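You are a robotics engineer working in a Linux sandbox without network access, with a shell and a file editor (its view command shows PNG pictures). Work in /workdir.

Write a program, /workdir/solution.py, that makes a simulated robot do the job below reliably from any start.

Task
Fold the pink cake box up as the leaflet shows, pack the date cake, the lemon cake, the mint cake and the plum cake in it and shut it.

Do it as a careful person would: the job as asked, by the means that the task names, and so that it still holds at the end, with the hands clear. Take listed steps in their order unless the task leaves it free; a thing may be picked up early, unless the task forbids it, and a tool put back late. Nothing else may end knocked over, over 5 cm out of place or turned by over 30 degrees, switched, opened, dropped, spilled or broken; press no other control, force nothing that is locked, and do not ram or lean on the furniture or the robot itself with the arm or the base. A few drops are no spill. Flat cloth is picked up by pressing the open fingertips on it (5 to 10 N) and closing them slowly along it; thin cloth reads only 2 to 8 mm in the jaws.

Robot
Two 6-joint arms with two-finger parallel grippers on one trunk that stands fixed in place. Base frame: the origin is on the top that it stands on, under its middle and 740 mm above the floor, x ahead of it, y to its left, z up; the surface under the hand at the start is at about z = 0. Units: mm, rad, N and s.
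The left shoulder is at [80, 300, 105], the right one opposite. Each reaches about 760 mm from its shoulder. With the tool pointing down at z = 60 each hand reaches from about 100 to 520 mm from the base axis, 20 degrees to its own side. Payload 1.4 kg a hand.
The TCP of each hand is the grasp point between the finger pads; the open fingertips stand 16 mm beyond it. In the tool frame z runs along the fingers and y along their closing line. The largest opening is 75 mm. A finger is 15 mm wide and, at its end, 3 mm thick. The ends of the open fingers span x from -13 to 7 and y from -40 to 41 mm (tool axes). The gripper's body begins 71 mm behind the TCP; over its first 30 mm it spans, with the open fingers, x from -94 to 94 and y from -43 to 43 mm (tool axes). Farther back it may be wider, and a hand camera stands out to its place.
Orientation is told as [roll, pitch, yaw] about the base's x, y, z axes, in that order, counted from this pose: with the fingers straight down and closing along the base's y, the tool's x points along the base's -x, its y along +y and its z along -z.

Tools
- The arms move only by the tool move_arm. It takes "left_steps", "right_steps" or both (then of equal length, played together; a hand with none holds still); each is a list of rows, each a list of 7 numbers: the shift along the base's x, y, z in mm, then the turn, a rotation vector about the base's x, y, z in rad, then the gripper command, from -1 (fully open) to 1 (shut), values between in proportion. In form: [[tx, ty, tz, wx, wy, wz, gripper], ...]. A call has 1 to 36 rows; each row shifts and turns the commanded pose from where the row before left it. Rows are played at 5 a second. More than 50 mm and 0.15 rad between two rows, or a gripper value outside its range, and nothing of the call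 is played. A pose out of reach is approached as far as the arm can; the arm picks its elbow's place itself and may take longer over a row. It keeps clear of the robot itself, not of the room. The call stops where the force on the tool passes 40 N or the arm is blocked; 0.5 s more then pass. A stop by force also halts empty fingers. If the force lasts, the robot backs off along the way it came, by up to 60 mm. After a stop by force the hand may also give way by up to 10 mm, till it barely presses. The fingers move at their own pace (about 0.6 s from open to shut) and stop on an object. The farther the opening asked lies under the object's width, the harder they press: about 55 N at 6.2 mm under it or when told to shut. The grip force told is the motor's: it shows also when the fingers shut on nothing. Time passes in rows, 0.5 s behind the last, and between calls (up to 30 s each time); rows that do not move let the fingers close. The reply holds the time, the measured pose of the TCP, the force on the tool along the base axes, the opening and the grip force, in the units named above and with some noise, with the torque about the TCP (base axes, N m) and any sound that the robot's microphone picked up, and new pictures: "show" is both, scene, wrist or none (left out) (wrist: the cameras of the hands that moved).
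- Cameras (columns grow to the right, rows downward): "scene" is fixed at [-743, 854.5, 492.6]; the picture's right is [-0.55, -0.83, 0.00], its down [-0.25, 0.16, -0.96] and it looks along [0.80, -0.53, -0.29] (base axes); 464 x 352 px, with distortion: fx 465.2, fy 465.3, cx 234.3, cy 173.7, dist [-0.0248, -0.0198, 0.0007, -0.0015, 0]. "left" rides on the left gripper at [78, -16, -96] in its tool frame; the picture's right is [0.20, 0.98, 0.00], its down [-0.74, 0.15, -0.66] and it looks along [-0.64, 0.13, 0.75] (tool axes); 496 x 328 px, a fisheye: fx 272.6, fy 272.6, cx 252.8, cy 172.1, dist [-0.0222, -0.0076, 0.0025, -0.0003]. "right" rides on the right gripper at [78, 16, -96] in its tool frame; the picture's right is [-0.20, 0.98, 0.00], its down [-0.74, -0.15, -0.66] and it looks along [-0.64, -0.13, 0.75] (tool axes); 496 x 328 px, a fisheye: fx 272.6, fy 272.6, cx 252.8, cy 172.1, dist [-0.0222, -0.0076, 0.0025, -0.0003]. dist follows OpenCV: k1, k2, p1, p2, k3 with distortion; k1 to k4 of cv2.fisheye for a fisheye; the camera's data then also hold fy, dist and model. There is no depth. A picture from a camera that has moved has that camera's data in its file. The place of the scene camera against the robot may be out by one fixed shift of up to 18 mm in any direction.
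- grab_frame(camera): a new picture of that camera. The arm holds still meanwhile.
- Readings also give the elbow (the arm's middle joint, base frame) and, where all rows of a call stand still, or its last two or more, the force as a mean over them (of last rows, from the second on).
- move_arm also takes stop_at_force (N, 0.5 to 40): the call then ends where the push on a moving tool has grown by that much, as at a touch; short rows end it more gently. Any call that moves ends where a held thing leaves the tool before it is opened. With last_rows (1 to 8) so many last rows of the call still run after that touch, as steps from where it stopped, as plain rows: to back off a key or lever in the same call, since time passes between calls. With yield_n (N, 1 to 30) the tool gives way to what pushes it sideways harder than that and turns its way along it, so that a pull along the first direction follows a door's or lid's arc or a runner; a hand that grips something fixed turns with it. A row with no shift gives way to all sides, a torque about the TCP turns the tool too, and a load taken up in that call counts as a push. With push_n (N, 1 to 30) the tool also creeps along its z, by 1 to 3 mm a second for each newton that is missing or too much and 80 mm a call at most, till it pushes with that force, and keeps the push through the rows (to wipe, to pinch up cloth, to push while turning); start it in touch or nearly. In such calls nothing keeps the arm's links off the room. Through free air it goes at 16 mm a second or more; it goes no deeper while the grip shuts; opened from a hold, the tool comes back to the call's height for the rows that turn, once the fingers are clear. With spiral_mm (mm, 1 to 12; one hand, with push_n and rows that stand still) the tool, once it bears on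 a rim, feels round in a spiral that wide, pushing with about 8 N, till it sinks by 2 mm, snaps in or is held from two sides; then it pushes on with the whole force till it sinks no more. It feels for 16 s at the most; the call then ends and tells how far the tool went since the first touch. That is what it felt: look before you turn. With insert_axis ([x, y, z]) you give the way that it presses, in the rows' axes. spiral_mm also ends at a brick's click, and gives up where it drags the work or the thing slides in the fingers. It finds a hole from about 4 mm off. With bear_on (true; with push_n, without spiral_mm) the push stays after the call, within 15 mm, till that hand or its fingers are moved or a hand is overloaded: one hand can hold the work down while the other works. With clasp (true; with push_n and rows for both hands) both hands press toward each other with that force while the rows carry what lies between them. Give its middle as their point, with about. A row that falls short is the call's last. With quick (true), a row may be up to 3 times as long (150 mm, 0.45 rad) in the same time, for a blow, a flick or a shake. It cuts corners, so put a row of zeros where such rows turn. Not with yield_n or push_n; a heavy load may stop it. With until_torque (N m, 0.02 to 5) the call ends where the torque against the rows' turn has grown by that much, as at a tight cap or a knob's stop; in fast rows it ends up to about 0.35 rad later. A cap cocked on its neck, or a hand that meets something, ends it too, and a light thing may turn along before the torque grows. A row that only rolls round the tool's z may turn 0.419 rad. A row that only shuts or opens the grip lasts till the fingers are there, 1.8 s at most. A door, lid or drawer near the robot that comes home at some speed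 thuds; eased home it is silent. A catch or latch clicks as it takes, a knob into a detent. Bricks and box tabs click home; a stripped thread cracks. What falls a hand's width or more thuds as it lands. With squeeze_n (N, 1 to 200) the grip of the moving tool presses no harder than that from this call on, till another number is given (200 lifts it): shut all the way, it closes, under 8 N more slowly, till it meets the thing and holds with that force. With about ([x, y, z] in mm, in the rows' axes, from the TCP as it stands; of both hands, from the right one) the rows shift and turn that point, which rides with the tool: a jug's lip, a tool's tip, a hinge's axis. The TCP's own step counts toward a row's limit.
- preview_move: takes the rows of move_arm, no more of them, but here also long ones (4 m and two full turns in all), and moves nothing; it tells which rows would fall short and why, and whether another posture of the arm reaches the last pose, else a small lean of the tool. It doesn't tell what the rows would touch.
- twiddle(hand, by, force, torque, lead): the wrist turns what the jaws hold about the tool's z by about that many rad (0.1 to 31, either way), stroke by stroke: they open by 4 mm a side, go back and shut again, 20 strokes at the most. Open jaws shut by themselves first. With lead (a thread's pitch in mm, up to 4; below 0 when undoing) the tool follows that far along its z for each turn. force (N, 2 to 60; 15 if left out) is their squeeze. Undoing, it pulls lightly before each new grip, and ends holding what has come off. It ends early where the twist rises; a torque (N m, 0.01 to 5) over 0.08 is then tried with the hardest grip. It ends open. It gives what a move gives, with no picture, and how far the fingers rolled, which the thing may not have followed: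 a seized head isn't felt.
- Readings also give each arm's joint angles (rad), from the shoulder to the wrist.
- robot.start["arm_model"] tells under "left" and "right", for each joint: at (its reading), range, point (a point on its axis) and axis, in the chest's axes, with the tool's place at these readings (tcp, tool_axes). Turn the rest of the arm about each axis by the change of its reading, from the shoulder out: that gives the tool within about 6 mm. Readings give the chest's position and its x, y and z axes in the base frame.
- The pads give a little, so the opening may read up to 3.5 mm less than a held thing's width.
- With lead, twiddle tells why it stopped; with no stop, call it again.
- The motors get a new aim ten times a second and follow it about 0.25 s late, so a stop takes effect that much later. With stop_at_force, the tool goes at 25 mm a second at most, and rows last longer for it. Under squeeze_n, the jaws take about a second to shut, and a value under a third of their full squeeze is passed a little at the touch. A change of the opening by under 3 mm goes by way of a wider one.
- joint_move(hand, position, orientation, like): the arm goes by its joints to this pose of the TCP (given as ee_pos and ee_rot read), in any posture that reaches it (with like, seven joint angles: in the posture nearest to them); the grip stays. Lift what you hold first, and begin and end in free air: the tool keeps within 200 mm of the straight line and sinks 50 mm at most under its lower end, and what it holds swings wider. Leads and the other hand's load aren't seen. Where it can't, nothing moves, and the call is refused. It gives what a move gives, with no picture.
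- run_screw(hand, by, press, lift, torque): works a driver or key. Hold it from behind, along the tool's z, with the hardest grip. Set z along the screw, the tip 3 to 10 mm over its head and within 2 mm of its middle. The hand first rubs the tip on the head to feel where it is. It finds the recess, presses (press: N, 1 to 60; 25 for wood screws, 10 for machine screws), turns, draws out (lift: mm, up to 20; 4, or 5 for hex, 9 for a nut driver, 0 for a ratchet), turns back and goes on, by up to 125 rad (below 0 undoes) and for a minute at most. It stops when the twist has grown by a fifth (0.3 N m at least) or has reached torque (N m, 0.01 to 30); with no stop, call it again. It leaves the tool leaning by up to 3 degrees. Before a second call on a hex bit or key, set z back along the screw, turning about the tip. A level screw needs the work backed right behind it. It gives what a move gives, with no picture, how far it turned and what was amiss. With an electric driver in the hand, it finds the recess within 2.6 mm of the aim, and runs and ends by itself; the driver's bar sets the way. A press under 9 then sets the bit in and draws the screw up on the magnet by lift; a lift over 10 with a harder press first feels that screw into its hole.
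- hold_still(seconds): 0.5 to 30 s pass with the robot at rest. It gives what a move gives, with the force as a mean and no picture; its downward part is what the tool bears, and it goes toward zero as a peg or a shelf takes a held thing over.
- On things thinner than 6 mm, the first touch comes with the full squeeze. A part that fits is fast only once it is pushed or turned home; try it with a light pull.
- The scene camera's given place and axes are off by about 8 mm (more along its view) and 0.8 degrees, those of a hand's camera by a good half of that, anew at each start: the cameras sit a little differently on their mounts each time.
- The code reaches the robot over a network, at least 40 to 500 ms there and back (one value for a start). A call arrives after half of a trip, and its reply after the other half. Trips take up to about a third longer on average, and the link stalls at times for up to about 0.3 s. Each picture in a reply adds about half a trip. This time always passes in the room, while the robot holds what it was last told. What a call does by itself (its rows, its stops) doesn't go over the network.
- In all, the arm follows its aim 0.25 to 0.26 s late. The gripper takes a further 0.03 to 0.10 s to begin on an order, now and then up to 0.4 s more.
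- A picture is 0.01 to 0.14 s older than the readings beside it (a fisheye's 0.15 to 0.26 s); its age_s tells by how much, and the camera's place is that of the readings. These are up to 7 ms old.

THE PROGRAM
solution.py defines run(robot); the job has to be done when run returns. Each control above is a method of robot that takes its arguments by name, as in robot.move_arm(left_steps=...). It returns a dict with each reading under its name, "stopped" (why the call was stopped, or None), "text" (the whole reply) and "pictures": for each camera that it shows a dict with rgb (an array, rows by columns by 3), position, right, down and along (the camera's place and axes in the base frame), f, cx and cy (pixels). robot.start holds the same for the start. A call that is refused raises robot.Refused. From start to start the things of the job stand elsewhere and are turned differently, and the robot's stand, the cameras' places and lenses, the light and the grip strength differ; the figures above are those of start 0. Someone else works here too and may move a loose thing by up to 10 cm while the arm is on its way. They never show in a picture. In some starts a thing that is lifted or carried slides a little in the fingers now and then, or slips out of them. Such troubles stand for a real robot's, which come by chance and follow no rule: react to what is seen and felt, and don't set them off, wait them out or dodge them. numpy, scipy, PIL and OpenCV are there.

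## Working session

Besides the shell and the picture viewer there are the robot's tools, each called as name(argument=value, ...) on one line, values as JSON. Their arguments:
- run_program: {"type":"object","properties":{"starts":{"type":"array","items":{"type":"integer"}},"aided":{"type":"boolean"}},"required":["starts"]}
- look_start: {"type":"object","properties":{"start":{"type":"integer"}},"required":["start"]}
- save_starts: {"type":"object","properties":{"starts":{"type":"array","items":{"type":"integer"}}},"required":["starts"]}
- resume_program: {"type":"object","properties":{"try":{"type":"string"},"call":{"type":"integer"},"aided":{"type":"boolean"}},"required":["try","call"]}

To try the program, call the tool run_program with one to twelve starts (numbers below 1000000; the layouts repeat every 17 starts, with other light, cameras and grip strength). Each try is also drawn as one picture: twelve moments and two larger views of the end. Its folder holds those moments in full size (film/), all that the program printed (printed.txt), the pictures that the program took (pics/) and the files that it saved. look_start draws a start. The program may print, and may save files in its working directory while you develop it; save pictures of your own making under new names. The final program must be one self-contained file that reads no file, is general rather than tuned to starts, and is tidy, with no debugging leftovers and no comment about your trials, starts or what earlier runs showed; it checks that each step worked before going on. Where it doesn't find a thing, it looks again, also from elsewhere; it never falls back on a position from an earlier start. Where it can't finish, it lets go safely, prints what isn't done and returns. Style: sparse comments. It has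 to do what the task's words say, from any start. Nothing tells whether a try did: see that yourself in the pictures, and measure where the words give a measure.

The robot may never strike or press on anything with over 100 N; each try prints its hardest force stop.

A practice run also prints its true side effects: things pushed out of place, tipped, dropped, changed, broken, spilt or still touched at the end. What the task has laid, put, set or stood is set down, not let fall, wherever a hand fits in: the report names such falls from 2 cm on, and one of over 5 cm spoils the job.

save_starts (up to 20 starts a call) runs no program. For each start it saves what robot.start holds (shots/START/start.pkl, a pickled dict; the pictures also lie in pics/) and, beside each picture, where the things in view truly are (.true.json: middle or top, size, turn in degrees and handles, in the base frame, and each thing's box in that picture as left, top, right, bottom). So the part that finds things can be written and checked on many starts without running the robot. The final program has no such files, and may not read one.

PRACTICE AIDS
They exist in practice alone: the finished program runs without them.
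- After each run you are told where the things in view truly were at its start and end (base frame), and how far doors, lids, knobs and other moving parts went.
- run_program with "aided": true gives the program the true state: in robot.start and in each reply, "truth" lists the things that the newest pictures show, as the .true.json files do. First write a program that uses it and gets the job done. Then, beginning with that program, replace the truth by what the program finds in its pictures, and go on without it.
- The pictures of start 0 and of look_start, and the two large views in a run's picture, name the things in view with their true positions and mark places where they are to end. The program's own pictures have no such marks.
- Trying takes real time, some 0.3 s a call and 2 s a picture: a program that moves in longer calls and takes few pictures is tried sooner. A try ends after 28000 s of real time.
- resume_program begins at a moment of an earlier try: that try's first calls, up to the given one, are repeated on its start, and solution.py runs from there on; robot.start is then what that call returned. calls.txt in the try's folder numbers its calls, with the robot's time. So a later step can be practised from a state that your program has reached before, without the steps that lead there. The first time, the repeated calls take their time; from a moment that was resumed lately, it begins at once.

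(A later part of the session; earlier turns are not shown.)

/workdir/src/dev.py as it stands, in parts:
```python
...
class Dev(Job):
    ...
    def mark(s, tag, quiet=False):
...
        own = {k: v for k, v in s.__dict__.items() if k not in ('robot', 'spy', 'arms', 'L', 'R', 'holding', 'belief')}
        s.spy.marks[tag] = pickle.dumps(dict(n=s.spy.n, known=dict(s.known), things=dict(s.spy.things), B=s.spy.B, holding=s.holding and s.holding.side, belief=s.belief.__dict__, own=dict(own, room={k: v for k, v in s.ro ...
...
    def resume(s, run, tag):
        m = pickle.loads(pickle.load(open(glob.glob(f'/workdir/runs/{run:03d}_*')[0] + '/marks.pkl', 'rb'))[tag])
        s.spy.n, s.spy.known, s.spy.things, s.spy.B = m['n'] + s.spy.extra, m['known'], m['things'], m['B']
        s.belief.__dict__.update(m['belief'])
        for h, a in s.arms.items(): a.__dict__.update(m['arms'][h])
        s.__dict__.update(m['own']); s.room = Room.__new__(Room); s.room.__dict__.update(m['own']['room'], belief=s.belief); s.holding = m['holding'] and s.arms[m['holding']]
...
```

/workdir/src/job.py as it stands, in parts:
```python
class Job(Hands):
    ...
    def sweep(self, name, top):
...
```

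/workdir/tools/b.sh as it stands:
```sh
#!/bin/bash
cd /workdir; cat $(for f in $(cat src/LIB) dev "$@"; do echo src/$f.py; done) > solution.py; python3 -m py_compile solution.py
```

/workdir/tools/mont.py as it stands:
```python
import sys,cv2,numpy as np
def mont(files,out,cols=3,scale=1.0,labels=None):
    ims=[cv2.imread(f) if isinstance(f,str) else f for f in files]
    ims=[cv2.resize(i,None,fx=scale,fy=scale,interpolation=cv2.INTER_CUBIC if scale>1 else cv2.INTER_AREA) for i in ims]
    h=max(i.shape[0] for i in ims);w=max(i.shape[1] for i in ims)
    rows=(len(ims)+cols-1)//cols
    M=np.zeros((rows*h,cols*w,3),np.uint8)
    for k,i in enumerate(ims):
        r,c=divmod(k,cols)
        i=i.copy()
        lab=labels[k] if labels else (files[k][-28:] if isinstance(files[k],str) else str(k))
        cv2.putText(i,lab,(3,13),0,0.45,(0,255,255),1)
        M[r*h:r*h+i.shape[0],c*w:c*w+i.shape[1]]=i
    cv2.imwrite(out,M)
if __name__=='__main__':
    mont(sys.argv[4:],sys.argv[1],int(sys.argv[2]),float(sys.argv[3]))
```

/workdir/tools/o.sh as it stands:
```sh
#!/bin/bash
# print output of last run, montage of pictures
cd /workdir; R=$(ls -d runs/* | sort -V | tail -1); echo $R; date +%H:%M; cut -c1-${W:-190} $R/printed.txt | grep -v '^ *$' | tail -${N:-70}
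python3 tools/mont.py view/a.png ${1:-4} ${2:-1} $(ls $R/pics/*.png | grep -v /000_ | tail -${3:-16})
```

```bash
cd /workdir && cat src/ways.py
```

```text
SPRING, TORQUE = 2.6, 190.0
# name: width, middle along the crease, push on its edge (N)
FLAPS = {'side+': (48, 0, 14.5), 'side-': (48, 0, 14.5), 'front': (99, 0, 10), 'wing+': (38.5, -14, 14.5), 'wing-': (38.5, 14, 14.5), 'tuck': (40, 0, 14.5)}


def lean(t, flip, pitch=0):
    """In a crease's frame: the jaws close across the crease, the fingers point inward by t and toward the camera's side by pitch."""
    return rot(-t * DEG * X) @ rot(np.pi * flip * Z) @ rot(pitch * DEG * Y) @ DOWN


def arc(a):
    return vec(0, np.cos(a * DEG), np.sin(a * DEG)), vec(0, -np.sin(a * DEG), np.cos(a * DEG))


def corner_drop(pitch):
    return 5.4 * abs(np.sin(pitch * DEG))


def half_tip(R, direction):
    return np.abs(direction @ R) @ (5.4, 2, 0)


EDGE_TURNS = [(lean(t, flip, pitch), cost + (t != -7) * 2) for t, flip in product((-7, -2, -13), (0, 1))
              for pitch, cost in ((0, 0), (-15, 0), (-30, 2), (12, 1), (25, 5))]


def nudge_way(w, R, push):
    """The shut fingers come down on the table beside a flat panel; then their overhanging flank presses on its edge."""
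    low = half_tip(R, Z) * Z
    down = Way(R).to((0, w + 15, 70)).to((0, w + 15, 20)).to((w + 14) * Y + low, -2 * Z, speed=6)
    return down, down[-1:].to(w * Y + low, (0, -3, -2), speed=8).to((w + 3) * Y + low, (0, -push / 2, -2)).to(force=(0, -push, -2))[1:]


def pry_way(w, R, push):
    """Friction takes the edge up with the rising fingers until the push on it makes the crease give."""
    foot = vec(0, w + 3, half_tip(R, Z))
    if w > 60:
        way = Way(R).to(foot + 0.7 * w * Z, -push * Y, speed=3).to((0, 10, 0.75 * w), -3 * Y, speed=12).to(force=-3 * Y).to(force=-3 * Y)
    else:
        way = Way(R).to(foot + 0.4 * w * Z, -push * Y, speed=2.5).to(foot + 0.58 * w * Z, -push * Y, speed=1.5).to(force=-push * Y).to(force=-push * Y)
    return way.to((0, w, 0.7 * w), speed=30).to((0, w + 15, 70))


def sweep_way(w, R, start, top):
    """The shut fingers wedge under a raised panel, push it past upright and press it down, stage by stage; then they let it rise."""
    def behind(a, strain):
        out, up = arc(max(a, 85))
        p = w * arc(a)[0] - (13 + max(70 - a, 0) / 8) * out - (1.5 + half_tip(R, up)) * up + 1.5 * Z
        return np.maximum(p, (0, -w, 2 + half_tip(R, Z))), min(SPRING * strain, TORQUE) * w / 48 / (w - 13) * up

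    first = behind(start, 0)[0] + 14 * Y
    stages, back = [Way(R).to(first * Y + (w + 20) * Z).to(first, speed=20), Way(R), Way(R)], Way(R)
    for way, low, high in zip(stages, (start, 100, 50 + top / 2), (100, 50 + top / 2, top)):
        for a in np.linspace(low, high, int((high - low) / 14) + 2)[1:]:
            way.to(*behind(a, a - start), speed=10)
    for strain in 45, 30, 15, 0:
        back.to(*behind(top - 64 + strain, strain), speed=15)
    return stages, back.to((0, 24, w + 25), speed=30)


def spots_on(name, inset=16, step=24):
    corners = np.array(PANELS[name][3])
    low, high = corners.min(0) + inset, corners.max(0) - inset
    xs, ys = (np.linspace(a, b, int((b - a) / step) + 1) for a, b in zip(low, high))
    return np.array([(x, y, CARD) for x in xs for y in ys])


def flap_spots(name, asides):
    spots = np.array([(aside, -inward, CARD) for aside in asides for inward in (25, 45, 65, 85, 105)])
    return apply(crease(name, FLAPS[name][1]), spots), np.abs(spots[:, 0]) / 15


def pry_task(name, angles):
    w, middle, push = FLAPS[name]
    H = crease(name, middle)
    ways = [joined(*nudge_way(w, R, share * push), pry_way(w, R, share * push)).placed(H).offered((R, share * push), cost + 30 * (1 - share))
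            for R, cost in EDGE_TURNS for share in (1, 0.85)]
    spots, costs = flap_spots(name, [0])
    return Task(clear_ways(ways, angles, carried(name)), [dict(angles, **{name: 45})], spots, push * (0.45 * H[:3, 1] - 1.3 * Z), costs)


def sweep_task(name, angles, top):
    w, middle, _ = FLAPS[name]
    H = crease(name, middle)
    ways = []
    for t, pitch, roll in product((15, 30), (0, 20, -20), (0, 90, 180)):
        R = rot(-t * DEG * X) @ rot(pitch * DEG * Y) @ rot(roll * DEG * Z) @ DOWN
        ways.append(joined(*sweep_way(w, R, angles[name], top)[0]).placed(H).offered(R, abs(pitch) / 10 + (roll != 90) * (45 - t) / 10))
    spots, costs = flap_spots(name, range(-50, 51, 25))
    return Task(clear_ways(ways, angles, carried(name)), [dict(angles, **{name: a}) for a in (45, 90, top)], spots, 2 * H[:3, 1] - 14 * Z, costs)


def clear_ways(ways, angles, touched):
    """Those ways that keep the hand off the raised panels that it is not to touch."""
    names, kept = [name for name in raised_panels(angles) if name not in touched], []
    for way in ways:
        gap = (from_panels(hand_spheres(way.poses(), way.openings()), angles, names) - RADII[:-10]).min()
        if gap > -2:
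            kept.append(way.offered(way.style, way.cost + max(8 - gap, 0)))
    return kept


def ear_way(name, flip, start, top):
    """The jaws take an ear from above and turn it, which leaves its side upright; then they lead it back and let go."""
    def turn(way, first, last, upright=86):
        for a in np.linspace(first, last, int(abs(last - first) / 14) + 2):
            T = panel_frames({name: a, PANELS[name][0]: upright})[name] @ grip
            way.to(T[:3, 3], R=T[:3, :3], speed=10)
        return way

    (x, y), out = PANELS[name][1:3]
    grip = pose((x + 38 * out[0], np.sign(y) * 110, CARD / 2), frame(-np.sign(y) * Y, (1 - 2 * flip) * Z))
    there = turn(Way(None, 3).to(shut=True), start, top + 3)[1:]
    back = turn(there[-1:], top, max(top - 60, top / 2), 89)[1:]
    first = there.points[0]
    way = Way(first['R'], 56).to(first['p'] + 55 * Z).to(first['p'], speed=15).to(opening=3).to(shut=True).to().to().to()
    return joined(way, there), back.to(opening=30, shut=False).to().to(back.last['p'] + 55 * Z, speed=20)


EAR_BEND = {'f': 150, 'b': 160}


def ear_task(name, angles):
    now, goal = angles[name], EAR_BEND[name[0]]
    styles = [(flip, now + ahead, top) for flip, ahead, top in product((0, 1), (0, 10 + 12 * (now > 30)), (goal, 125, 100, 75, 50)) if top > 2 * now + 40 or top == goal]
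    ways = [joined(*ear_way(name, *style)).offered(style, (style[2] < goal) * (9 - style[2] / 30) + (style[1] - now) / 12) for style in styles]
    spots = np.vstack([spots_on(panel, 22, 30) for panel in ('base', 'lid', 'back', 'front', 'inner') if panel not in raised_panels(angles)])
    lever = norm(spots - vec(*PANELS[name][1], CARD))
    return Task(clear_ways(ways, angles, (name, 'side' + name[-1])), [angles, dict(angles, **{name: 140})], spots[lever > 100], -14 * Z)


def front_edge(front, bend):
    """The inner wall's edge in the front crease's frame."""
    return 1.5 * Z + 47.5 * arc(front)[0] + 7.5 * arc(front + min(bend, 95))[0] + 44 * arc(front + bend)[0]


def crimp_way(flip, pitch, front, depth=24):
    """The jaws draw the inner wall upright, take it and lead it outward, which breaks the crease of the wall's top."""
    def held(a, tilt, pull):
        p = front_edge(a, 90 + tilt - a) - depth * arc(90 + tilt)[0] + corner_drop(pitch) * Z
        return way.to(p, -pull * arc(a)[1] - 2 * max(pull, 0) * arc(a)[0], R=lean(-tilt, flip, pitch), speed=10)

    first = front_edge(front, 0) + 14 * Y - 18 * Z
    way = Way(lean(0, flip, pitch), 62, 1 - 2 * flip).to(first + 50 * Z).to(first, speed=20)
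    for a in range(int(front) + 10, 65, 15):
        way.to(front_edge(a, 14) - 20 * Z, -2 * Y, speed=12)
    held(76, 0, -3).to(force=-2 * Y, opening=3).to(force=-2 * Y, shut=True).to().to()
    for step in (62, 3, 3), (48, 6, 4), (34, 8, 5), (34, 8, 5), (34, 8, 5), (48, -6, 0):
        held(*step)
    return way.to().to(finger=0, opening=40, shut=False).to().to(way.last['p'] + 50 * Z, speed=25)


def roll_way(flip, pitch, front, bend, depth=24):
    """The inner finger leads the inner wall over and presses it down on the ears."""
    def behind(front, bend):
        out, up = arc(max(front + bend, 85))
        return np.maximum(front_edge(front, bend) - depth * out - 2 * up + 3 * Y + low, (0, -99, 6))

    low = corner_drop(pitch) * Z
    first = behind(front, bend) + 16 * Y
    way = Way(lean(15, flip, pitch), 50, 2 * flip - 1).to(first + 45 * Z).to(first, speed=20)
    for a in np.linspace(front, 86, 4)[1:]:
        way.to(behind(a, bend + 0.3 * (a - front)), -2 * Y, speed=12)
    for y, z, pull, press, opening, t in (-25, 61, -2, 2, 46, 12), (-24, 52, -1, 6, 38, 6), (-16, 50, 2, 8, 34, 4):
        way.to(vec(0, y, z) + low, (0, pull, -press), R=lean(t, flip, pitch), opening=opening, speed=6)
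    return way


def fork_way(flip, pitch):
    """The half open jaws go down over both walls as far as the floor."""
    way = Way(lean(0, flip, pitch), 30, 2 * flip - 1).to((0, -28, 53), (0, -2, -3), speed=6).to((0, -27, 46), -12 * Z)
    return way.to((0, -24, 8), -7 * Z, opening=27).to((0, -23, 6), -7 * Z)


def pinch_way(flip, pitch):
    """The jaws close the double wall; then, with a light grip, they stroke the tabs into their slots; then they press the ridge."""
    R, floor = lean(0, flip, pitch), vec(0, -4, 4 + corner_drop(pitch))
    close = Way(R, 27).to(floor + vec(0, -7, 11)).to().to(floor + 11 * Z, shut=True, opening=9, speed=4).to().to()
    stroke = close[-1:].to().to(floor, -14 * Z, speed=3).to(force=-14 * Z)
    leave = Way(R, 30).to(floor, -6 * Z).to(force=-3 * Z).to(floor + 75 * Z, speed=20)
    return close, stroke, leave


def seat_way(R, opening=0):
    top = vec(0, -5, 50)
    way = Way(R, opening).to(top + 35 * Z).to(top + 8 * Z).to(top, -4 * Z, speed=5)
    return way.to(force=-24 * Z).to(force=-24 * Z).to().to(top + 35 * Z, speed=20)


def seat_task(angles):
    turns = [(rot(t * DEG * X) @ rot(pitch * DEG * Y) @ rot(roll * DEG * Z) @ DOWN, (abs(t) + abs(pitch)) / 6) for t, pitch, roll in product((0, 12, -12), (0, 15, -15), (90, 270))]
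    return Task([seat_way(R).placed(crease('front')).offered(R, cost) for R, cost in turns], [angles])


def front_task(make, angles):
    H = crease('front')
    ways = [make(flip, pitch).placed(H).offered((flip, pitch), abs(pitch + 10) / 10)
            for flip in (0, 1) for pitch in (0, 15, 30, -15, -30)]
    spots = np.vstack([spots_on('base', 30, 22), spots_on('lid', 30, 30)])
    return Task(clear_ways(ways, angles, ('front', 'top', 'inner', 'fear+', 'fear-')), [angles, dict(angles, front=90, top=90, inner=0)],
                spots, 2 * X - 16 * Z, np.abs(spots[:, 1]) / 20 + np.clip(-spots[:, 0], 0, 90) / 15)


def lid_point(back, lid, along=162.0, off=0.0):
    """A point of the lid, or off its outer face, in the back crease's frame."""
    out, up = arc(back + lid)
    return 1.5 * Z + 48.5 * arc(back)[0] + along * out - off * up


def raise_way(wing, flip, pitch, top):
    """The jaws take the lid by a wing and raise the back wall with it; then they lead it back and let go."""
    def turn(way, first, last):
        for a in np.linspace(first, last, int(abs(last - first) / 12) + 2):
            T = panel_frames({'back': a})['lid'] @ pose(grip, rot(-0.15 * a * DEG * Y) @ R)
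            way.to(T[:3, 3], R=T[:3, :3], speed=12)
        return way

    grip, R = vec(-205, PANELS[wing][1][1], 21), rot(-pitch * DEG * Y) @ rot(flip * np.pi * Z) @ DOWN
    way = turn(Way(R, 56).to(grip - 55 * R[:, 2]).to(grip, speed=15).to(opening=3).to(shut=True).to().to().to(), 0, top)
    back = turn(way[-1:], top, top / 2)[1:]
    return way, back.to(opening=50, shut=False).to().to(back.last['p'] - 55 * back.last['R'][:, 2], speed=20)


def raise_task(angles):
    styles = product(('wing+', 'wing-'), (0, 1), (0, 20, 38), (88, 55))
    ways = [joined(*raise_way(*style)).offered(style, (88 - style[3]) / 5 + abs(style[2] - 30) / 15) for style in styles]
    spots = spots_on('base', 30, 22)
    return Task(ways, [angles, dict(angles, back=45), dict(angles, back=88)], spots, -14 * Z, np.abs(spots[:, 1]) / 20)


def shut_way(R, back, lid):
    """The shut fingers push the lid over by its far end."""
    def behind(back, lid):
        out, up = arc(max(back + lid, 85))
        return lid_point(back, lid) - 25 * out - 5 * up, 1.2 * up

    first = behind(back, lid)[0] + 30 * Y
    way = Way(R).to(first + 45 * Z).to(first, speed=20)
    for a in np.linspace(back + lid + 5, 145, 10):
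        way.to(*behind(min(a, 90), max(a - 90, 0)), speed=15)
    return way


def shut_task(angles):
    ways = []
    for t, pitch, roll in product((10, 25, 40), (0, 25, -25), (0, 90, 180, 270)):
        R = rot(-t * DEG * X) @ rot(pitch * DEG * Y) @ rot(roll * DEG * Z) @ DOWN
        ways.append(shut_way(R, angles['back'], angles['lid']).to(lid_point(90, 90, 137, 2), -8 * Z).placed(crease('back')).offered(R, abs(t - 25) / 10 + abs(pitch) / 15))
    spots = np.array([(82.5, y, 50.5) for y in (0, 25, -25, 50, -50)])
    return Task(ways, [angles, dict(angles, back=90, lid=0), dict(angles, back=90, lid=45)], spots, -10 * Z, np.abs(spots[:, 1]) / 20)
```

```bash
cd /workdir && cat src/hands.py src/dev.py
```

```text
class Hands:
    """Both arms at the table: getting about, holding the box down and sliding it to where a task can be done."""

    def __init__(self, robot):
        self.robot, self.rng, self.belief = robot, np.random.default_rng(0), Belief()
        self.arms = {side: Arm(robot, side, self.belief) for side in SIGN}
        for side, arm in self.arms.items():
            arm.other = self.arms[OTHER[side]]
        self.room = self.holding = None
        self.packed = []

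    @property
    def B(self):
        return self.belief.box(self.belief.x)[0]

    @property
    def angles(self):
        return self.belief.box(self.belief.x)[1]

    def sight(self, arm, q):
        balls = np.vstack([np.c_[spheres(arm.other.side, arm.other.q, arm.other.opening), RADII], STAND_BALLS])
        balls[:, :3] = apply(inv(forward(arm.side, q + self.belief.offsets(arm.side))[0] @ arm.seat), balls[:, :3])
        return Sight(arm.view, arm.side, q, arm.seat, arm.opening, balls)

    def snap(self, arm):
        time.sleep(0.5)
        arm.view = View(self.robot.grab_frame(camera=arm.side)['pictures'][arm.side])
        return self.sight(arm, arm.bent(arm.view.T @ inv(arm.mount)))

    def outlooks(self, arm, target, heights=(65, 190)):
        """Free postures in which the hand's camera sees the target past the fingers, the nearest first."""
        spots = self.rng.uniform((-280, -280, heights[0]), (280, 280, heights[1]), (150, 40, 3)) + target * (1, 1, 0)
        T = np.concatenate([pointing(arm.side, p, *self.rng.uniform((-20, -30, -105), (45, 30, 105))) for p in spots])
        q, reach = inverse(arm.side, T)
        C = T @ arm.seat
        u, v = arm.view.pixels(dot(np.swapaxes(C[:, :3, :3], 1, 2), (target - C[:, :3, 3])[:, None])).T
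        q = q[(reach > 0.1) & (np.abs(u / arm.view.w - 0.5) < 0.3) & (np.abs(v / arm.view.h - 0.25) < 0.13)]
        q = q[self.clearance(arm.side, q, arm.opening) > 25]
        return q[np.argsort(norm((q - arm.q) * JOINT_SWEEP))]

    def see(self, arm, *names):
        """Looks until the box's place and the named creases are known; returns whether the hand had to move for it."""
        for attempt in range(6):
            sight = self.snap(arm)
            if self.belief.update(sight) < FOUND:
                self.belief.stir(min(6 * 2.5 ** attempt, 40), creases=3 * attempt)
            elif self.belief.haze(sight, names) < 1 + attempt / 3:
                self.report(sight, names)
                return attempt > 0
            self.report(sight, names)
            name = max(names, key=self.belief.doubt, default='base')
            postures = self.outlooks(arm, apply(self.B @ panel_frames(self.angles)[name], vec(*np.mean(PANELS[name][3], 0), 0)))[:30]
            if len(postures):
                cost = [self.belief.promise(self.sight(arm, q - self.belief.offsets(arm.side)), names) for q in postures]
                self.travel(arm, postures[np.argmin(cost + norm((postures - arm.q) * JOINT_SWEEP) / 1500)], arm.at['opening'])
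        raise Trouble('the box is not seen plainly')

    def clearance(self, side, q, opening, avoid=None):
        P, other = spheres(side, q, opening), self.arms[OTHER[side]]
        avoid = spheres(other.side, other.q, other.opening)[None] if avoid is None else avoid
        box = (from_panels(apply(inv(self.B), P), self.angles, raised_panels(self.angles)) - RADII).min(-1)
        tucked = norm((P[..., :-10, :] - FOOT[side])[..., :2]).min(-1) - 20
        return np.min([self.room.for_arm(P, busy=False), box + 5, tucked, *(between_arms(P, a) for a in avoid)], 0)

    def travel(self, arm, q, opening):
        for attempt in range(4):
            route, lack = find_route(lambda q: self.clearance(arm.side, q, max(opening, arm.opening)), arm.q, q, self.rng)
            try:
                if lack < 6 + 3 * attempt:
                    return arm.swing(route, opening)
            except Barred:
                arm.regain()
        raise Trouble(f'the {arm.side} arm finds no free route')

    def approach(self, arm, way):
        w = way.points[0]
        q = inverse(arm.side, tool_pose(w))[0]
        if norm((q - arm.q) * JOINT_SWEEP) > 20:
            self.travel(arm, q, 0 if w['shut'] else w['opening'])

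    def clear_for(self, side, way):
        """Takes the other arm out of the way."""
        arm, keys = self.arms[OTHER[side]], way.keys()
        q = np.vstack([inverse(side, keys.poses())[0], self.arms[side].q])
        avoid = spheres(side, np.vstack([q, (q[0] + q[-1]) / 2]), WIDE)
        if min(between_arms(spheres(arm.side, arm.q, arm.opening), a) for a in avoid) > 40:
            return
        spots = [FOOT[arm.side] + (r * np.cos(az), r * np.sin(az), z) for az in np.arange(-2.2, 2.3, 0.2) for r in (170, 240, 330) for z in (-15, 30)]
        q, reach = inverse(arm.side, np.concatenate([pointing(arm.side, np.array(spots), 10, 0, roll) for roll in (0, 80, -80)]))
        q = q[reach > 0.05]
        worth = 20 * np.minimum(self.clearance(arm.side, q, arm.opening, avoid), 45) - norm((q - arm.q) * JOINT_SWEEP)
        self.travel(arm, q[worth.argmax()], arm.at['opening'])

    def retreat(self, arm, opening, height=63):
        """Takes the load off a hand and draws it up, slanting away from whatever is near."""
        tip, start = arm.tip(arm.at['finger']), Way(points=[arm.at])
        slants = [vec(0, 0, 0)] + [r * arc(a)[0][[1, 2, 0]] for r in (20, 45) for a in range(0, 360, 45)]
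        ways = [start[:].to(force=0.7 * arm.at['force'] * Z).to().to(opening=opening, shut=False).to(tip + slant + max(height - tip[2], 10) * Z, speed=30)[1:] for slant in slants]
        q, reach = inverse(arm.side, np.array([way.poses()[-1] for way in ways]))
        worth = np.minimum(np.minimum(self.clearance(arm.side, q, opening), 200 * reach), 25) - norm(np.array(slants)) / 5
        for k in np.argsort(-worth)[:4]:
            try:
                return arm.follow(ways[k])
            except Trouble:
                ways = [way[-1:] for way in ways]

    def insist(self, arm, way, **options):
        """Follows a way to its end, although card that yields in the jaws counts as lost and stops both arms."""
        press = Way(points=[arm.other.at])
        for _ in range(8):
            try:
                return arm.follow(way, **options)
            except Slip:
                way = arm.rest
                if self.holding:
                    arm.other.follow(press)

    def let_go(self):
        if self.holding:
            arm, self.holding = self.holding, None
            self.retreat(arm, 0)

    def hold(self, arm, T, press):
        tip = apply(T, TIP)
        way = Way(T[:3, :3]).to(tip + 60 * Z).to(tip + 8 * Z).to(tip, -2 * Z).to(force=press * Z).to(force=self.B[:3, :3] @ press)
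        self.clear_for(arm.side, way)
        self.approach(arm, way)
        self.holding = arm
        try:
            arm.follow(way)
        except Barred:
            if arm.force[2] > 0.8 * press[2]:
                raise

    def arrange(self, task):
        """A plan for the task; the box is first slid to another place if it cannot be done where it lies."""
        self.let_go()
        for attempt in range(5):
            plan = plan_at(self.room, self.B, task)
            if plan.score >= 9 - 3 * attempt:
                return plan
            better = plan_elsewhere(self.room, self.B, task, self.rng, self.angles)
            if better.score > plan.score + 3:
                move = plan_slide(self.room, self.B, better.B, self.angles)
                self.note('slide', move)
                arm = self.arms[move.side]
                self.clear_for(arm.side, move.way)
                self.approach(arm, move.way)
                arm.follow(move.way)
                self.belief.stir(9, move.B, 2)
                self.see(arm)
            elif plan.way:
                return plan
        raise Trouble('no place was found where both hands reach the box')

    def begin(self, task):
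        """Brings both hands into place for a task; returns the working arm and the style of its way."""
        for _ in range(4):
            plan = self.arrange(task)
            self.note('plan', plan)
            arm, way = self.arms[plan.side], plan.way.placed(self.B)
            if plan.hold is None:
                self.clear_for(plan.side, way)
            else:
                self.hold(arm.other, plan.hold, task.press)
            self.approach(arm, way)
            self.belief.stir(3)
            if self.see(arm):
                self.approach(arm, plan.way.placed(self.B))
            if norm(apply(self.B, task.points) - apply(plan.B, task.points)).max() < 18:
                return arm, plan.way.style
        raise Trouble('the box does not stay in place')

import pickle, glob, os, traceback
np.set_printoptions(precision=1, suppress=True, linewidth=170)
PARTS = {'right side': 'side+', 'left side': 'side-', 'right front ear': 'fear+', 'left front ear': 'fear-', 'right back ear': 'bear+', 'left back ear': 'bear-', 'front wall': 'front', 'wall top': 'top', 'inner wall': 'inner', 'back wall': 'back', 'lid': 'lid', 'right lid wing': 'wing+', 'left lid wing': 'wing-', 'lid flap': 'tuck'}

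def xyh(B): return '(%.0f,%.0f,%.0f)' % (B[0, 3], B[1, 3], heading(B) / DEG)

class Spy:
    """wraps the robot: logs calls, keeps the truth"""
    def __init__(s, robot):
        s.robot = robot; s.start = robot.start
        if s.start.get('time', 1) > 0: s.start = dict(s.start if 'left_ee_pos' in s.start else robot.hold_still(seconds=0.5), pictures=pickle.load(open('/workdir/shots/1/start.pkl', 'rb'))['pictures'], truth=[])
        s.extra = int('left_ee_pos' not in robot.start); s.Refused = robot.Refused
        s.quiet = False; s.n = 0; s.log = []; s.known = {}; s.things = {}; s.B = None; s.marks = {}
        s.see(s.start)
    def __getattr__(s, name):
        def call(**kw):
            r = getattr(s.robot, name)(**kw); s.n += 1
            s.log.append(dict(r, n=s.n, call=name))
            extra = [l for l in r['text'].split('\n') if not l.startswith(('right_', 'left_', 'chest', 'time', 'left joints', 'right joints', 'stops so far')) and 'picture' not in l.lower() and not l.startswith(('truth', 'truly'))]
            if extra and name != 'grab_frame': print('   #%d' % s.n, *[e.replace('; the commanded pose is now the measured one', '')[:200] for e in extra][:3])
            if r.get('pictures'): s.see(r)
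            return r
        return call
    def see(s, r):
        o = []; s.fresh = set()
        for t in r.get('truth', []):
            s.things[t['name']] = t
            if t['name'] == 'pink cake box':
                B = flat(*t['centre'][:2], (t['yaw'] - 90) * DEG)
                if s.B is None or xyh(B) != xyh(s.B) or t.get('tilt'): o.insert(0, f"box {xyh(B)}" + (f" tilt {t['tilt']}" if t.get('tilt') else ''))
                s.B = B
            elif 'now' in t:
                k = PARTS.get(t['name'][14:], t['name'])
                if abs(t['now'] - s.known.get(k, 0)) > 0.9: o.append(f"{k}:{t['now']:.0f}")
                s.known[k] = t['now']; s.fresh.add(k)
        if o and not s.quiet: print('   #%d truth' % s.n, ', '.join(o))

class Dev(Job):
    def __init__(s, robot):
        s.spy = Spy(robot)
        Job.__init__(s, s.spy)
        s.L, s.R = s.arms['left'], s.arms['right']
    also = ()
    known = property(lambda s: s.spy.known)
    def survey(s):
        T = s.spy.things; t = T['cake box leaflet']
        c = np.array([T[n + ' cake']['centre'] for n in ('date', 'lemon', 'mint', 'plum')]); m = c.mean(0); v = c[0] - m
        s.belief.stir(0, s.spy.B)
        s.room = Room(flat(*t['centre'][:2], t['yaw'] * DEG), flat(m[0], m[1], np.arctan2(v[1], v[0]) + np.pi / 4), s.belief)
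        for arm in s.L, s.R:
            views = []
            for x in 60, -150, -50:
                q = s.outlooks(arm, apply(s.B, x * X), (70, 140))
                for k in range(5):
                    try: s.travel(arm, q[min(len(views) * 10 + k, len(q) - 1)], 75); break
                    except Trouble as e: print(e)
                views.append((s.snap(arm).q, arm.view))
            arm.seat, plain = camera_seat([v for _, v in views], arm.mount); print('seat', apply(arm.mount @ inv(arm.seat), TIP), round(plain, 2))
            for q, arm.view in views: sight = s.sight(arm, q); s.belief.update(sight); s.report(sight, ())
    def begin(s, task):
        if not s.__dict__.get('begun'):
            arm, style = Job.begin(s, task); s.begun = arm.side, style; s.mark(s.spy.n, True)
        (side, style), s.begun = s.begun, None
        return s.arms[side], style
    def peek(s, *cams):
        for c in cams + s.also: s.spy.grab_frame(camera=getattr(c, 'side', c))
    def snap(s, arm):
        s.spy.quiet = True; sight = Job.snap(s, arm); s.spy.quiet = False
        s.prior = pickle.dumps(s.belief.__dict__)
        return sight
    def report(s, sight, names):
        b = s.belief; D = inv(s.spy.B) @ s.B; a = s.angles
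        print('   #%d see %s %.2f h%.1f' % (s.spy.n, sight.side[0], b.share, b.haze(sight, names)), xyh(s.spy.B), 'd(%.0f,%.0f,%.1f)' % (*D[:2, 3], heading(D) / DEG),
              *['%s %.0f(%+.0f~%.0f)' % (k, s.known.get(k, 0), a[k] - s.known.get(k, 0), b.doubt(k)) + '?' * (k not in s.spy.fresh) for k in NAMES[1:] if k in names or k in s.spy.fresh and abs(a[k] - s.known[k]) > 5])
        s.spy.log[-1].setdefault('looks', []).append(dict(side=sight.side, q=sight.q, seat=sight.seat, range=sight.range, view=sight.view.__dict__, prior=s.prior, post=pickle.dumps(b.__dict__), known=dict(s.known), B=s.spy.B))
    def note(s, tag, plan):
        print(tag, xyh(plan.B), plan.side, *['z%s x%s' % (v[:, 2], v[:, 0]) if isinstance(v, np.ndarray) and v.ndim == 2 else '%.0f' % v if isinstance(v, float) else v for v in (plan.way.style if isinstance(plan.way.style, tuple) else [plan.way.style])], round(plan.score), '' if plan.hold is None else 'hold %s %s' % (apply(inv(plan.B) @ plan.hold, TIP), plan.hold[:3, 2]))
    def mark(s, tag, quiet=False):
        if not quiet: print('MARK', tag, s.spy.n, {k: round(v) for k, v in s.known.items() if abs(v) > 1.5})
        own = {k: v for k, v in s.__dict__.items() if k not in ('robot', 'spy', 'arms', 'L', 'R', 'holding', 'belief')}
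        s.spy.marks[tag] = pickle.dumps(dict(n=s.spy.n, known=dict(s.known), things=dict(s.spy.things), B=s.spy.B, holding=s.holding and s.holding.side, belief=s.belief.__dict__, own=dict(own, room={k: v for k, v in s.room.__dict__.items() if k != 'belief'}),
                                arms={h: {k: v for k, v in a.__dict__.items() if k not in ('robot', 'other', 'belief', 'view', 'rest')} for h, a in s.arms.items()}))
    def resume(s, run, tag):
        m = pickle.loads(pickle.load(open(glob.glob(f'/workdir/runs/{run:03d}_*')[0] + '/marks.pkl', 'rb'))[tag])
        s.spy.n, s.spy.known, s.spy.things, s.spy.B = m['n'] + s.spy.extra, m['known'], m['things'], m['B']
        s.belief.__dict__.update(m['belief'])
        for h, a in s.arms.items(): a.__dict__.update(m['arms'][h])
        s.__dict__.update(m['own']); s.room = Room.__new__(Room); s.room.__dict__.update(m['own']['room'], belief=s.belief); s.holding = m['holding'] and s.arms[m['holding']]
    def rep(s, arm, H, tag=''):
        w = arm.at; p = apply(inv(H), arm.tip(w['finger']))
        print('   #%d' % s.spy.n, tag, 'tip', p, 'err', p - apply(inv(H), w['p']), 'F', (H[:3, :3].T @ arm.force).round(), 'o', arm.opening, 'g', arm.reply[arm.side + '_grip_force'])
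    def stepwise(s, arm, way, H, cuts=None, cams=None):
        cuts = range(1, len(way.points)) if cuts is None else cuts
        for i, j in zip([0, *cuts], [*cuts, None]):
            s.insist(arm, way[i:j].placed(H))
            s.rep(arm, H); s.peek(*(cams or [arm]))

def watch_regain():
    old = Arm.regain
    def regain(s):
        c = s.command; old(s); print('      regain', s.side, row_between(c, s.command) * (1, 1, 1, 57, 57, 57))
    Arm.regain = regain

def run(robot):
    d = Dev(robot)
    try: main(d)
    except Exception: print(traceback.format_exc()[-1200:])
    finally:
        pickle.dump(d.spy.log, open('log.pkl', 'wb')); pickle.dump(d.spy.marks, open('marks.pkl', 'wb')); print(' ' * 3000)
```

```bash
cd /workdir && cat src/arms.py src/box.py && cat > src/t1.py <<'EOF'

def main(d):
    d.resume(96, 281)
    d.sweep('tuck', 145); d.mark('tuck')
EOF
tools/b.sh t1
```

```text
TIP = vec(1.3, 0, 16)
WIDE = 75.0


class Trouble(Exception):
    """A step did not go as planned."""


class Slip(Trouble):
    """The jaws have lost what they held."""


class Barred(Trouble):
    """The robot has held an arm back from itself."""


class Way:
    """Waypoints of a fingertip (finger 1 or -1 along the tool's y, 0 for the middle), each with the force it is to exert."""

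    def __init__(self, R=None, opening=0.0, finger=0, points=()):
        self.points, self.cost, self.style = list(points), 0.0, None
        self.last = self.points[-1] if self.points else dict(R=R, opening=opening, finger=finger, shut=False, speed=30.0)

    def __getitem__(self, part):
        return Way(points=self.points[part])

    def offered(self, style, cost=0.0):
        self.style, self.cost = style, cost
        return self

    def keys(self):
        """The few waypoints that stand for all of them."""
        spots = np.array([np.r_[apply(tool_pose(w), -80 * Z), w['p'], 3 * w['force']] for w in self.points])
        chosen, gaps = [0], norm(spots - spots[0])
        while gaps.max() > 28:
            chosen.append(gaps.argmax())
            gaps = np.minimum(gaps, norm(spots - spots[chosen[-1]]))
        return Way(points=[self.points[i] for i in sorted(chosen)])

    def to(self, p=None, force=(0, 0, 0), **changes):
        self.last = dict(self.last, force=vec(*force), **changes)
        if p is not None:
            self.last['p'] = vec(*p)
        self.points.append(self.last)
        return self

    def placed(self, T, extra=0.0):
        R = T[:3, :3]
        return Way(points=[dict(w, p=apply(T, w['p']), R=R @ w['R'], force=R @ w['force'] + extra) for w in self.points])

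    def poses(self):
        return np.array([tool_pose(w) for w in self.points])

    def openings(self):
        return np.array([w['opening'] for w in self.points])


def joined(*ways):
    return Way(points=[w for way in ways for w in way.points])


def tool_pose(w):
    return pose(w['p'] - w['R'] @ (TIP + Y * w['finger'] * w['opening'] / 2), w['R'])


def waypoint(T, opening, finger=0):
    return Way(T[:3, :3], opening, finger).to(apply(T, TIP + Y * finger * opening / 2)).last


def row_between(A, B):
    return np.r_[B[:3, 3] - A[:3, 3], rotvec(B[:3, :3] @ A[:3, :3].T)]


class Arm:
    """One soft arm: keeps track of its commanded pose and leads it so that the fingertip goes where it should."""

    def __init__(self, robot, side, belief):
        self.robot, self.side, self.belief, self.reply = robot, side, belief, robot.start
        self.other, self.asked, self.view = None, self.opening, View(robot.start['pictures'][side])
        self.seat = self.mount = inv(self.read) @ self.view.T
        self.forget()

    def forget(self):
        self.command, self.lead = self.read, np.zeros(6)
        self.at = waypoint(self.T, self.opening)

    @property
    def read(self):
        return read_pose(self.reply, self.side)

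    def bent(self, read):
        """The joint angles at a pose as read, with the bending that the motors do not sense."""
        q = inverse(self.side, read)[0]
        return q + sag(self.side, q) - UNREAD_GIVE * (inverse(self.side, self.command)[0] - q)

    @property
    def q(self):
        return self.bent(self.read) + self.belief.offsets(self.side)

    @property
    def T(self):
        return forward(self.side, self.q)[0]

    @property
    def opening(self):
        return self.reply[self.side + '_opening']

    @property
    def force(self):
        return -vec(*self.reply[self.side + '_ft_force'])

    @property
    def miss(self):
        return self.tip(self.at['finger']) - self.at['p']

    def tip(self, finger=0):
        return apply(self.T, TIP + Y * finger * self.opening / 2)

    def follow(self, way, **options):
        fine = []
        for index, w in enumerate(way.points):
            a = dict(waypoint(tool_pose(self.at), self.at['opening'], w['finger']), force=self.at['force'])
            turn = rotvec(w['R'] @ a['R'].T)
            n = int(max(norm(w['p'] - a['p']) / w['speed'], norm(turn) / 0.13, norm(w['force'] - a['force']) / 6,
                        abs(w['opening'] - a['opening']) / 20)) + 1
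            s, drop = 0, max(a['p'][2] - w['p'][2], 1e-3)
            while s < 0.999:
                gentle = max(3.5, 0.5 * (a['p'][2] - s * drop - 10))
                s = min(s + 1 / n, s + gentle / drop, 1)
                fine.append(dict(w, index=index, R=rot(s * turn) @ a['R'], **{k: a[k] + s * (w[k] - a[k]) for k in ('p', 'opening', 'force')}))
            self.at = w
        q = inverse(self.side, np.array([tool_pose(w) for w in fine]))[0]
        J = jacobian(self.side, q, np.array([w['p'] for w in fine]))[..., :3]
        load = dot(J, np.array([w['force'] for w in fine])[:, None]) / STIFFNESS
        try:
            self.play(q, load, [0 if w['shut'] else w['opening'] for w in fine], **options)
        finally:
            self.rest = way[fine[self.reached]['index']:]

    def settle(self):
        """Adds to the force until the fingertip stands where it should; returns what was added."""
        before = self.at['force']
        for _ in range(3):
            if norm(self.miss) < 2.5:
                break
            J = jacobian(self.side, self.q, self.at['p'])[:, :3]
            more = np.linalg.solve(J.T @ (J / STIFFNESS[:, None]), -self.miss)
            self.follow(Way(points=[dict(self.at, force=self.at['force'] + more * min(1, 4 / norm(more)))]))
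        return self.at['force'] - before

    def swing(self, postures, opening, **options):
        """Straight in joint space through the postures."""
        q = [inverse(self.side, tool_pose(self.at))[0], *postures]
        self.at = waypoint(forward(self.side, q[-1])[0], opening)
        self.play(np.array(q[1:]), np.zeros((len(postures), 6)), [opening] * len(postures), **options)
        self.regain()

    def play(self, postures, loads, openings, **options):
        rows, commands, ends = [], [self.command], []
        before, aim = self.q, inverse(self.side, self.command)[0]
        for q, load, opening in zip(postures, loads, openings):
            self.lead = np.clip(self.lead + (q - before) * 3, -FRICTION_LAG, FRICTION_LAG)
            goal = q - self.belief.offsets(self.side) - sag(self.side, q) + (1 + UNREAD_GIVE) * load + self.lead
            goal = np.clip(goal, Q_LO + 0.01, Q_HI - 0.01)
            goal[2] = max(goal[2], 0.36)
            if abs(opening - self.asked) > 3.3 or opening in (0, WIDE):
                self.asked = opening
            n = 1
            while True:
                chain = [commands[-1], *forward(self.side, np.linspace(aim, goal, n + 1)[1:])[0]]
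                steps = np.array([row_between(A, B) for A, B in zip(chain, chain[1:])])
                excess = max(norm(steps[:, :3]).max() / 46, norm(steps[:, 3:]).max() / 0.147)
                if excess <= 1:
                    break
                n = max(n + 1, int(n * excess))
            rows += [[*map(float, step), float(np.clip(1 - 2 * self.asked / WIDE, -1, 1))] for step in steps]
            commands += chain[1:]
            before, aim, self.reached = q, goal, len(ends)
            ends.append(len(rows))
        for i in range(0, len(rows), 36):
            start = self.read
            self.reply = self.robot.move_arm(**{self.side + '_steps': rows[i:i + 36]}, **options)
            refusal = re.search(r'row (\d+): (the arm would meet[^;]*); short by ([\d.]+) mm', self.reply['text'])
            self.other.reply = self.reply
            if self.reply['stopped']:
                row = re.search(r'row (\d+)', self.reply['stopped'])
                self.reached = np.searchsorted(ends, i + int(row[1] if row else 1))
                self.forget()
                self.other.forget()
                raise (Slip if 'left the tool' in self.reply['stopped'] else Trouble)(f'the {self.side} arm was {self.reply["stopped"]}')
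            if refusal:
                k, force = i + int(refusal[1]), self.at['force']
                self.forget()
                self.command = blend(commands[k], commands[k - 1], min(float(refusal[3]) / (norm(vec(*rows[k - 1][:3])) + 0.1), 1))
                self.at = dict(self.at, force=force)
                raise Barred(f'on the {self.side}, {refusal[2]}')
            self.track(commands[i], commands[min(i + 36, len(rows))], start)

    def track(self, first, last, start):
        """The robot may have dropped a loaded command before the call; the motors' torque tells."""
        wrench = np.r_[self.force, -1000 * vec(*self.reply[self.side + '_moment'])]
        q = inverse(self.side, self.read)[0]
        felt = forward(self.side, q + jacobian(self.side, q) @ wrench / STIFFNESS)[0][:3, 3]
        dropped = pose(last[:3, 3] - first[:3, 3] + start[:3, 3], last[:3, :3] @ first[:3, :3].T @ start[:3, :3])
        self.command = dropped if norm(felt - last[:3, 3]) > 25 + norm(felt - dropped[:3, 3]) else last

    def regain(self):
        """In free air the readings tell where the command lies."""
        self.command = forward(self.side, inverse(self.side, self.read)[0] + self.lead)[0]


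CARD = 3.0


def both_ways(half):
    return half + [(x, -y) for x, y in half[::-1]]


def blank_panels():
    """name: (parent, point on its crease, direction away from the parent, outline), all in the flat blank."""
    panels = {
        'base': (None, (0, 0), (1, 0), both_ways([(-86.5, 81.5), (86.5, 81.5)])),
        'front': ('base', (86.5, 0), (1, 0), both_ways([(86.5, 82.8), (134, 82.8)])),
        'top': ('front', (134, 0), (1, 0), both_ways([(134, 79.5), (141.5, 79.5)])),
        'inner': ('top', (141.5, 0), (1, 0), both_ways([(141.5, 79.5), (185.5, 77)])),
        'back': ('base', (-86.5, 0), (-1, 0), both_ways([(-135, 81.5), (-86.5, 81.5)])),
        'lid': ('back', (-135, 0), (-1, 0), both_ways([(-297, 77.5), (-135, 77.5)])),
        'tuck': ('lid', (-297, 0), (-1, 0), both_ways([(-337, 60), (-297, 71)])),
    }
    for s, mark in (1, '+'), (-1, '-'):
        for name, parent, point, out, outline in (
                ('side', 'base', (0, 81.5), (0, 1), [(-83, 81.5), (-83, 129.5), (83, 129.5), (83, 81.5)]),
                ('fear', 'side' + mark, (83, 106), (1, 0), [(83, 83.5), (83, 128), (125, 128), (141, 118), (141, 83.5)]),
                ('bear', 'side' + mark, (-83, 106), (-1, 0), [(-138, 83.5), (-138, 118), (-122, 128), (-83, 128), (-83, 83.5)]),
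                ('wing', 'lid', (-216, 77.5), (0, 1), [(-289, 77.5), (-274, 116), (-184, 116), (-165, 107), (-150, 96), (-142, 85), (-140.5, 77.5)])):
            panels[name + mark] = (parent, (point[0], s * point[1]), (out[0], s * out[1]), [(x, s * y) for x, y in outline][::s])
    return panels


PANELS = blank_panels()


def panel_frames(angles):
    """Where each panel's points of the flat blank lie in the box's frame; angles in degrees."""
    frames = {None: np.eye(4)}
    for name, (parent, point, out, _) in PANELS.items():
        frames[name] = frames[parent] @ turn_about(vec(*point, CARD / 2), angles.get(name, 0) * DEG * vec(out[1], -out[0], 0))
    return frames


def crease(name, along=0.0):
    """Frame on the table under a crease of the flat blank, y away from the parent panel."""
    _, point, out, _ = PANELS[name]
    R = frame(Z, vec(*out, 0))
    return pose(vec(*point, 0) + along * R[:, 0], R)


def rim_points(angles, step=45):
    frames, points = panel_frames(angles), []
    for name, (*_, outline) in PANELS.items():
        corners = np.array([(x, y, CARD / 2) for x, y in outline])
        for a, b in zip(corners, np.roll(corners, 1, 0)):
            points += list(apply(frames[name], np.linspace(a, b, int(norm(b - a) / step) + 1, endpoint=False)))
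    return np.unique(np.round(np.array(points) / 4), axis=0) * 4


def raised_panels(angles):
    return [name for name, F in panel_frames(angles).items() if F[2, 2] < 0.99 or F[2, 3] > 5]


def carried(name):
    """A panel and all that hang on it."""
    return [name] + [panel for child in PANELS if PANELS[child][0] == name for panel in carried(child)]
```

resume_program(try="096_start1", call=281, aided=true)

```text
start 1: the program ran to its end; ended at 840 s after 12 calls; force stops 0; side effects: cake box lid is still touched; picture: runs/098_start1/film.png
truly, at the start (base frame, mm): pink cake box middle [316.0, 192.0, 2.0], turned 103.0 degrees; date cake middle [674.0, 112.0, 20.0], turned 104.0 degrees; pink cake box inside top [314.0, 192.0, 3.0], turned 103.0 degrees; lemon cake middle [659.0, 201.0, 20.0], turned 100.0 degrees; mint cake middle [570.0, 185.0, 20.0], turned 104.0 degrees; plum cake middle [585.0, 97.0, 20.0], turned 92.0 degrees; pink cake box right front ear middle [402.0, 320.0, 2.0], turned to -0.0 degrees (shut 90.0, open 0.0); pink cake box front wall middle [424.0, 217.0, 2.0], turned to -0.0 degrees (shut 90.0, open 0.0); pink cake box wall top middle [451.0, 223.0, 2.0], turned to -0.0 degrees (shut 90.0, open 0.0); pink cake box inner wall middle [477.0, 230.0, 2.0], turned to 0.0 degrees (shut 90.0, open 0.0); pink cake box right side middle [292.0, 295.0, 2.0], turned to 0.0 degrees (shut 90.0, open 0.0); pink cake box left front ear middle [449.0, 115.0, 2.0], turned to -0.0 degrees (shut 90.0, open 0.0); pink cake box right back ear middle [185.0, 270.0, 2.0], turned to 0.0 degrees (shut 90.0, open 0.0); pink cake box left side middle [340.0, 89.0, 2.0], turned to 0.0 degrees (shut 90.0, open 0.0); cake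 box leaflet middle [601.0, -169.0, 133.0], turned 166.0 degrees; pink cake box back wall middle [208.0, 167.0, 2.0], turned to -0.0 degrees (shut 90.0, open 0.0)
truly, at the end (base frame, mm): pink cake box middle [379.0, 193.0, 2.0], turned 140.0 degrees; date cake middle [674.0, 112.0, 20.0], turned 104.0 degrees; lemon cake middle [659.0, 201.0, 20.0], turned 100.0 degrees; mint cake middle [570.0, 185.0, 20.0], turned 104.0 degrees; plum cake middle [585.0, 97.0, 20.0], turned 92.0 degrees; pink cake box lid middle [241.0, 26.0, 1.0], turned to 0.1 degrees (shut 90.0, open 0.0); pink cake box lid flap middle [189.0, -36.0, 21.0], turned to 89.5 degrees (shut 90.0, open 0.0); pink cake box right lid wing middle [175.0, 78.0, 19.0], turned to 68.5 degrees (shut 90.0, open 0.0); pink cake box left lid wing middle [302.0, -28.0, 20.0], turned to 77.7 degrees (shut 90.0, open 0.0); pink cake box back wall middle [309.0, 108.0, 2.0], turned to -0.1 degrees (shut 90.0, open 0.0); pink cake box left back ear middle [368.0, 93.0, 26.0], turned to 87.1 degrees (shut 90.0, open 0.0); pink cake box right back ear middle [285.0, 166.0, 26.0], turned to 95.0 degrees (shut 90.0, open 0.0); pink cake box right side middle [316.0, 245.0, 26.0], turned to 89.0 degrees (shut 90.0, open 0.0); pink cake box left side middle [442.0, 141.0, 26.0], turned to 89.0 degrees (shut 90.0, open 0.0); pink cake box wall top middle [433.0, 257.0, 50.0], turned to 87.4 degrees (shut 90.0, open 0.0); pink cake box front wall middle [435.0, 260.0, 26.0], turned to 89.4 degrees (shut 90.0, open 0.0)
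truly, parts that move: pink cake box right front ear turns from 90 (shut) to 0 (open) degrees: -0 at the start, -0 to -0 on the way, -0 at the end; pink cake box front wall turns from 90 (shut) to 0 (open) degrees: -0 at the start, -0 to 89.4 on the way, 89.4 at the end; pink cake box wall top turns from 90 (shut) to 0 (open) degrees: -0 at the start, -0 to 87.4 on the way, 87.4 at the end; pink cake box inner wall turns from 90 (shut) to 0 (open) degrees: 0 at the start, 0 to 91.8 on the way, 91.8 at the end; pink cake box right side turns from 90 (shut) to 0 (open) degrees: 0 at the start, 0 to 89 on the way, 89 at the end; pink cake box left front ear turns from 90 (shut) to 0 (open) degrees: -0 at the start, -0 to -0 on the way, -0 at the end; pink cake box right back ear turns from 90 (shut) to 0 (open) degrees: 0 at the start, 0 to 95.1 on the way, 95 at the end; pink cake box left side turns from 90 (shut) to 0 (open) degrees: 0 at the start, 0 to 89 on the way, 89 at the end
```

```bash
cd /workdir && N=40 W=220 tools/o.sh 2 1 4
```

```text
runs/098_start1
04:04
   #282  tip [-0.1 -4.1 28. ] err [-0.1 -2.6 -0.6] F [ 1. -6.  1.] o 0.0 g 44.5
   #285  tip [  0.4 -12.7  27.4] err [ 0.4 -0.6  1.6] F [ 1. -5. -0.] o 0.0 g 44.7
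   #286  tip [  1.5 -21.6  20.9] err [ 1.5 -0.7  2.1] F [ 0. -3. -3.] o 0.0 g 44.6
   #291 truth tuck:151
   #291  tip [  2.7 -24.8  18.5] err [ 2.7 -4.  -0.2] F [-1.  1. -3.] o 0.0 g 44.4
   #293 see r 0.77 h0.2 (379,193,50) d(-2,2,-0.1) tuck 90(-2~1) bear+ 95(+6~4)
MARK tuck 293 {'fear+': 90, 'front': 89, 'top': 87, 'inner': 92, 'side+': 89, 'fear-': 90, 'bear+': 95, 'side-': 89, 'bear-': 87, 'wing+': 68, 'wing-': 78, 'tuck': 90}
```

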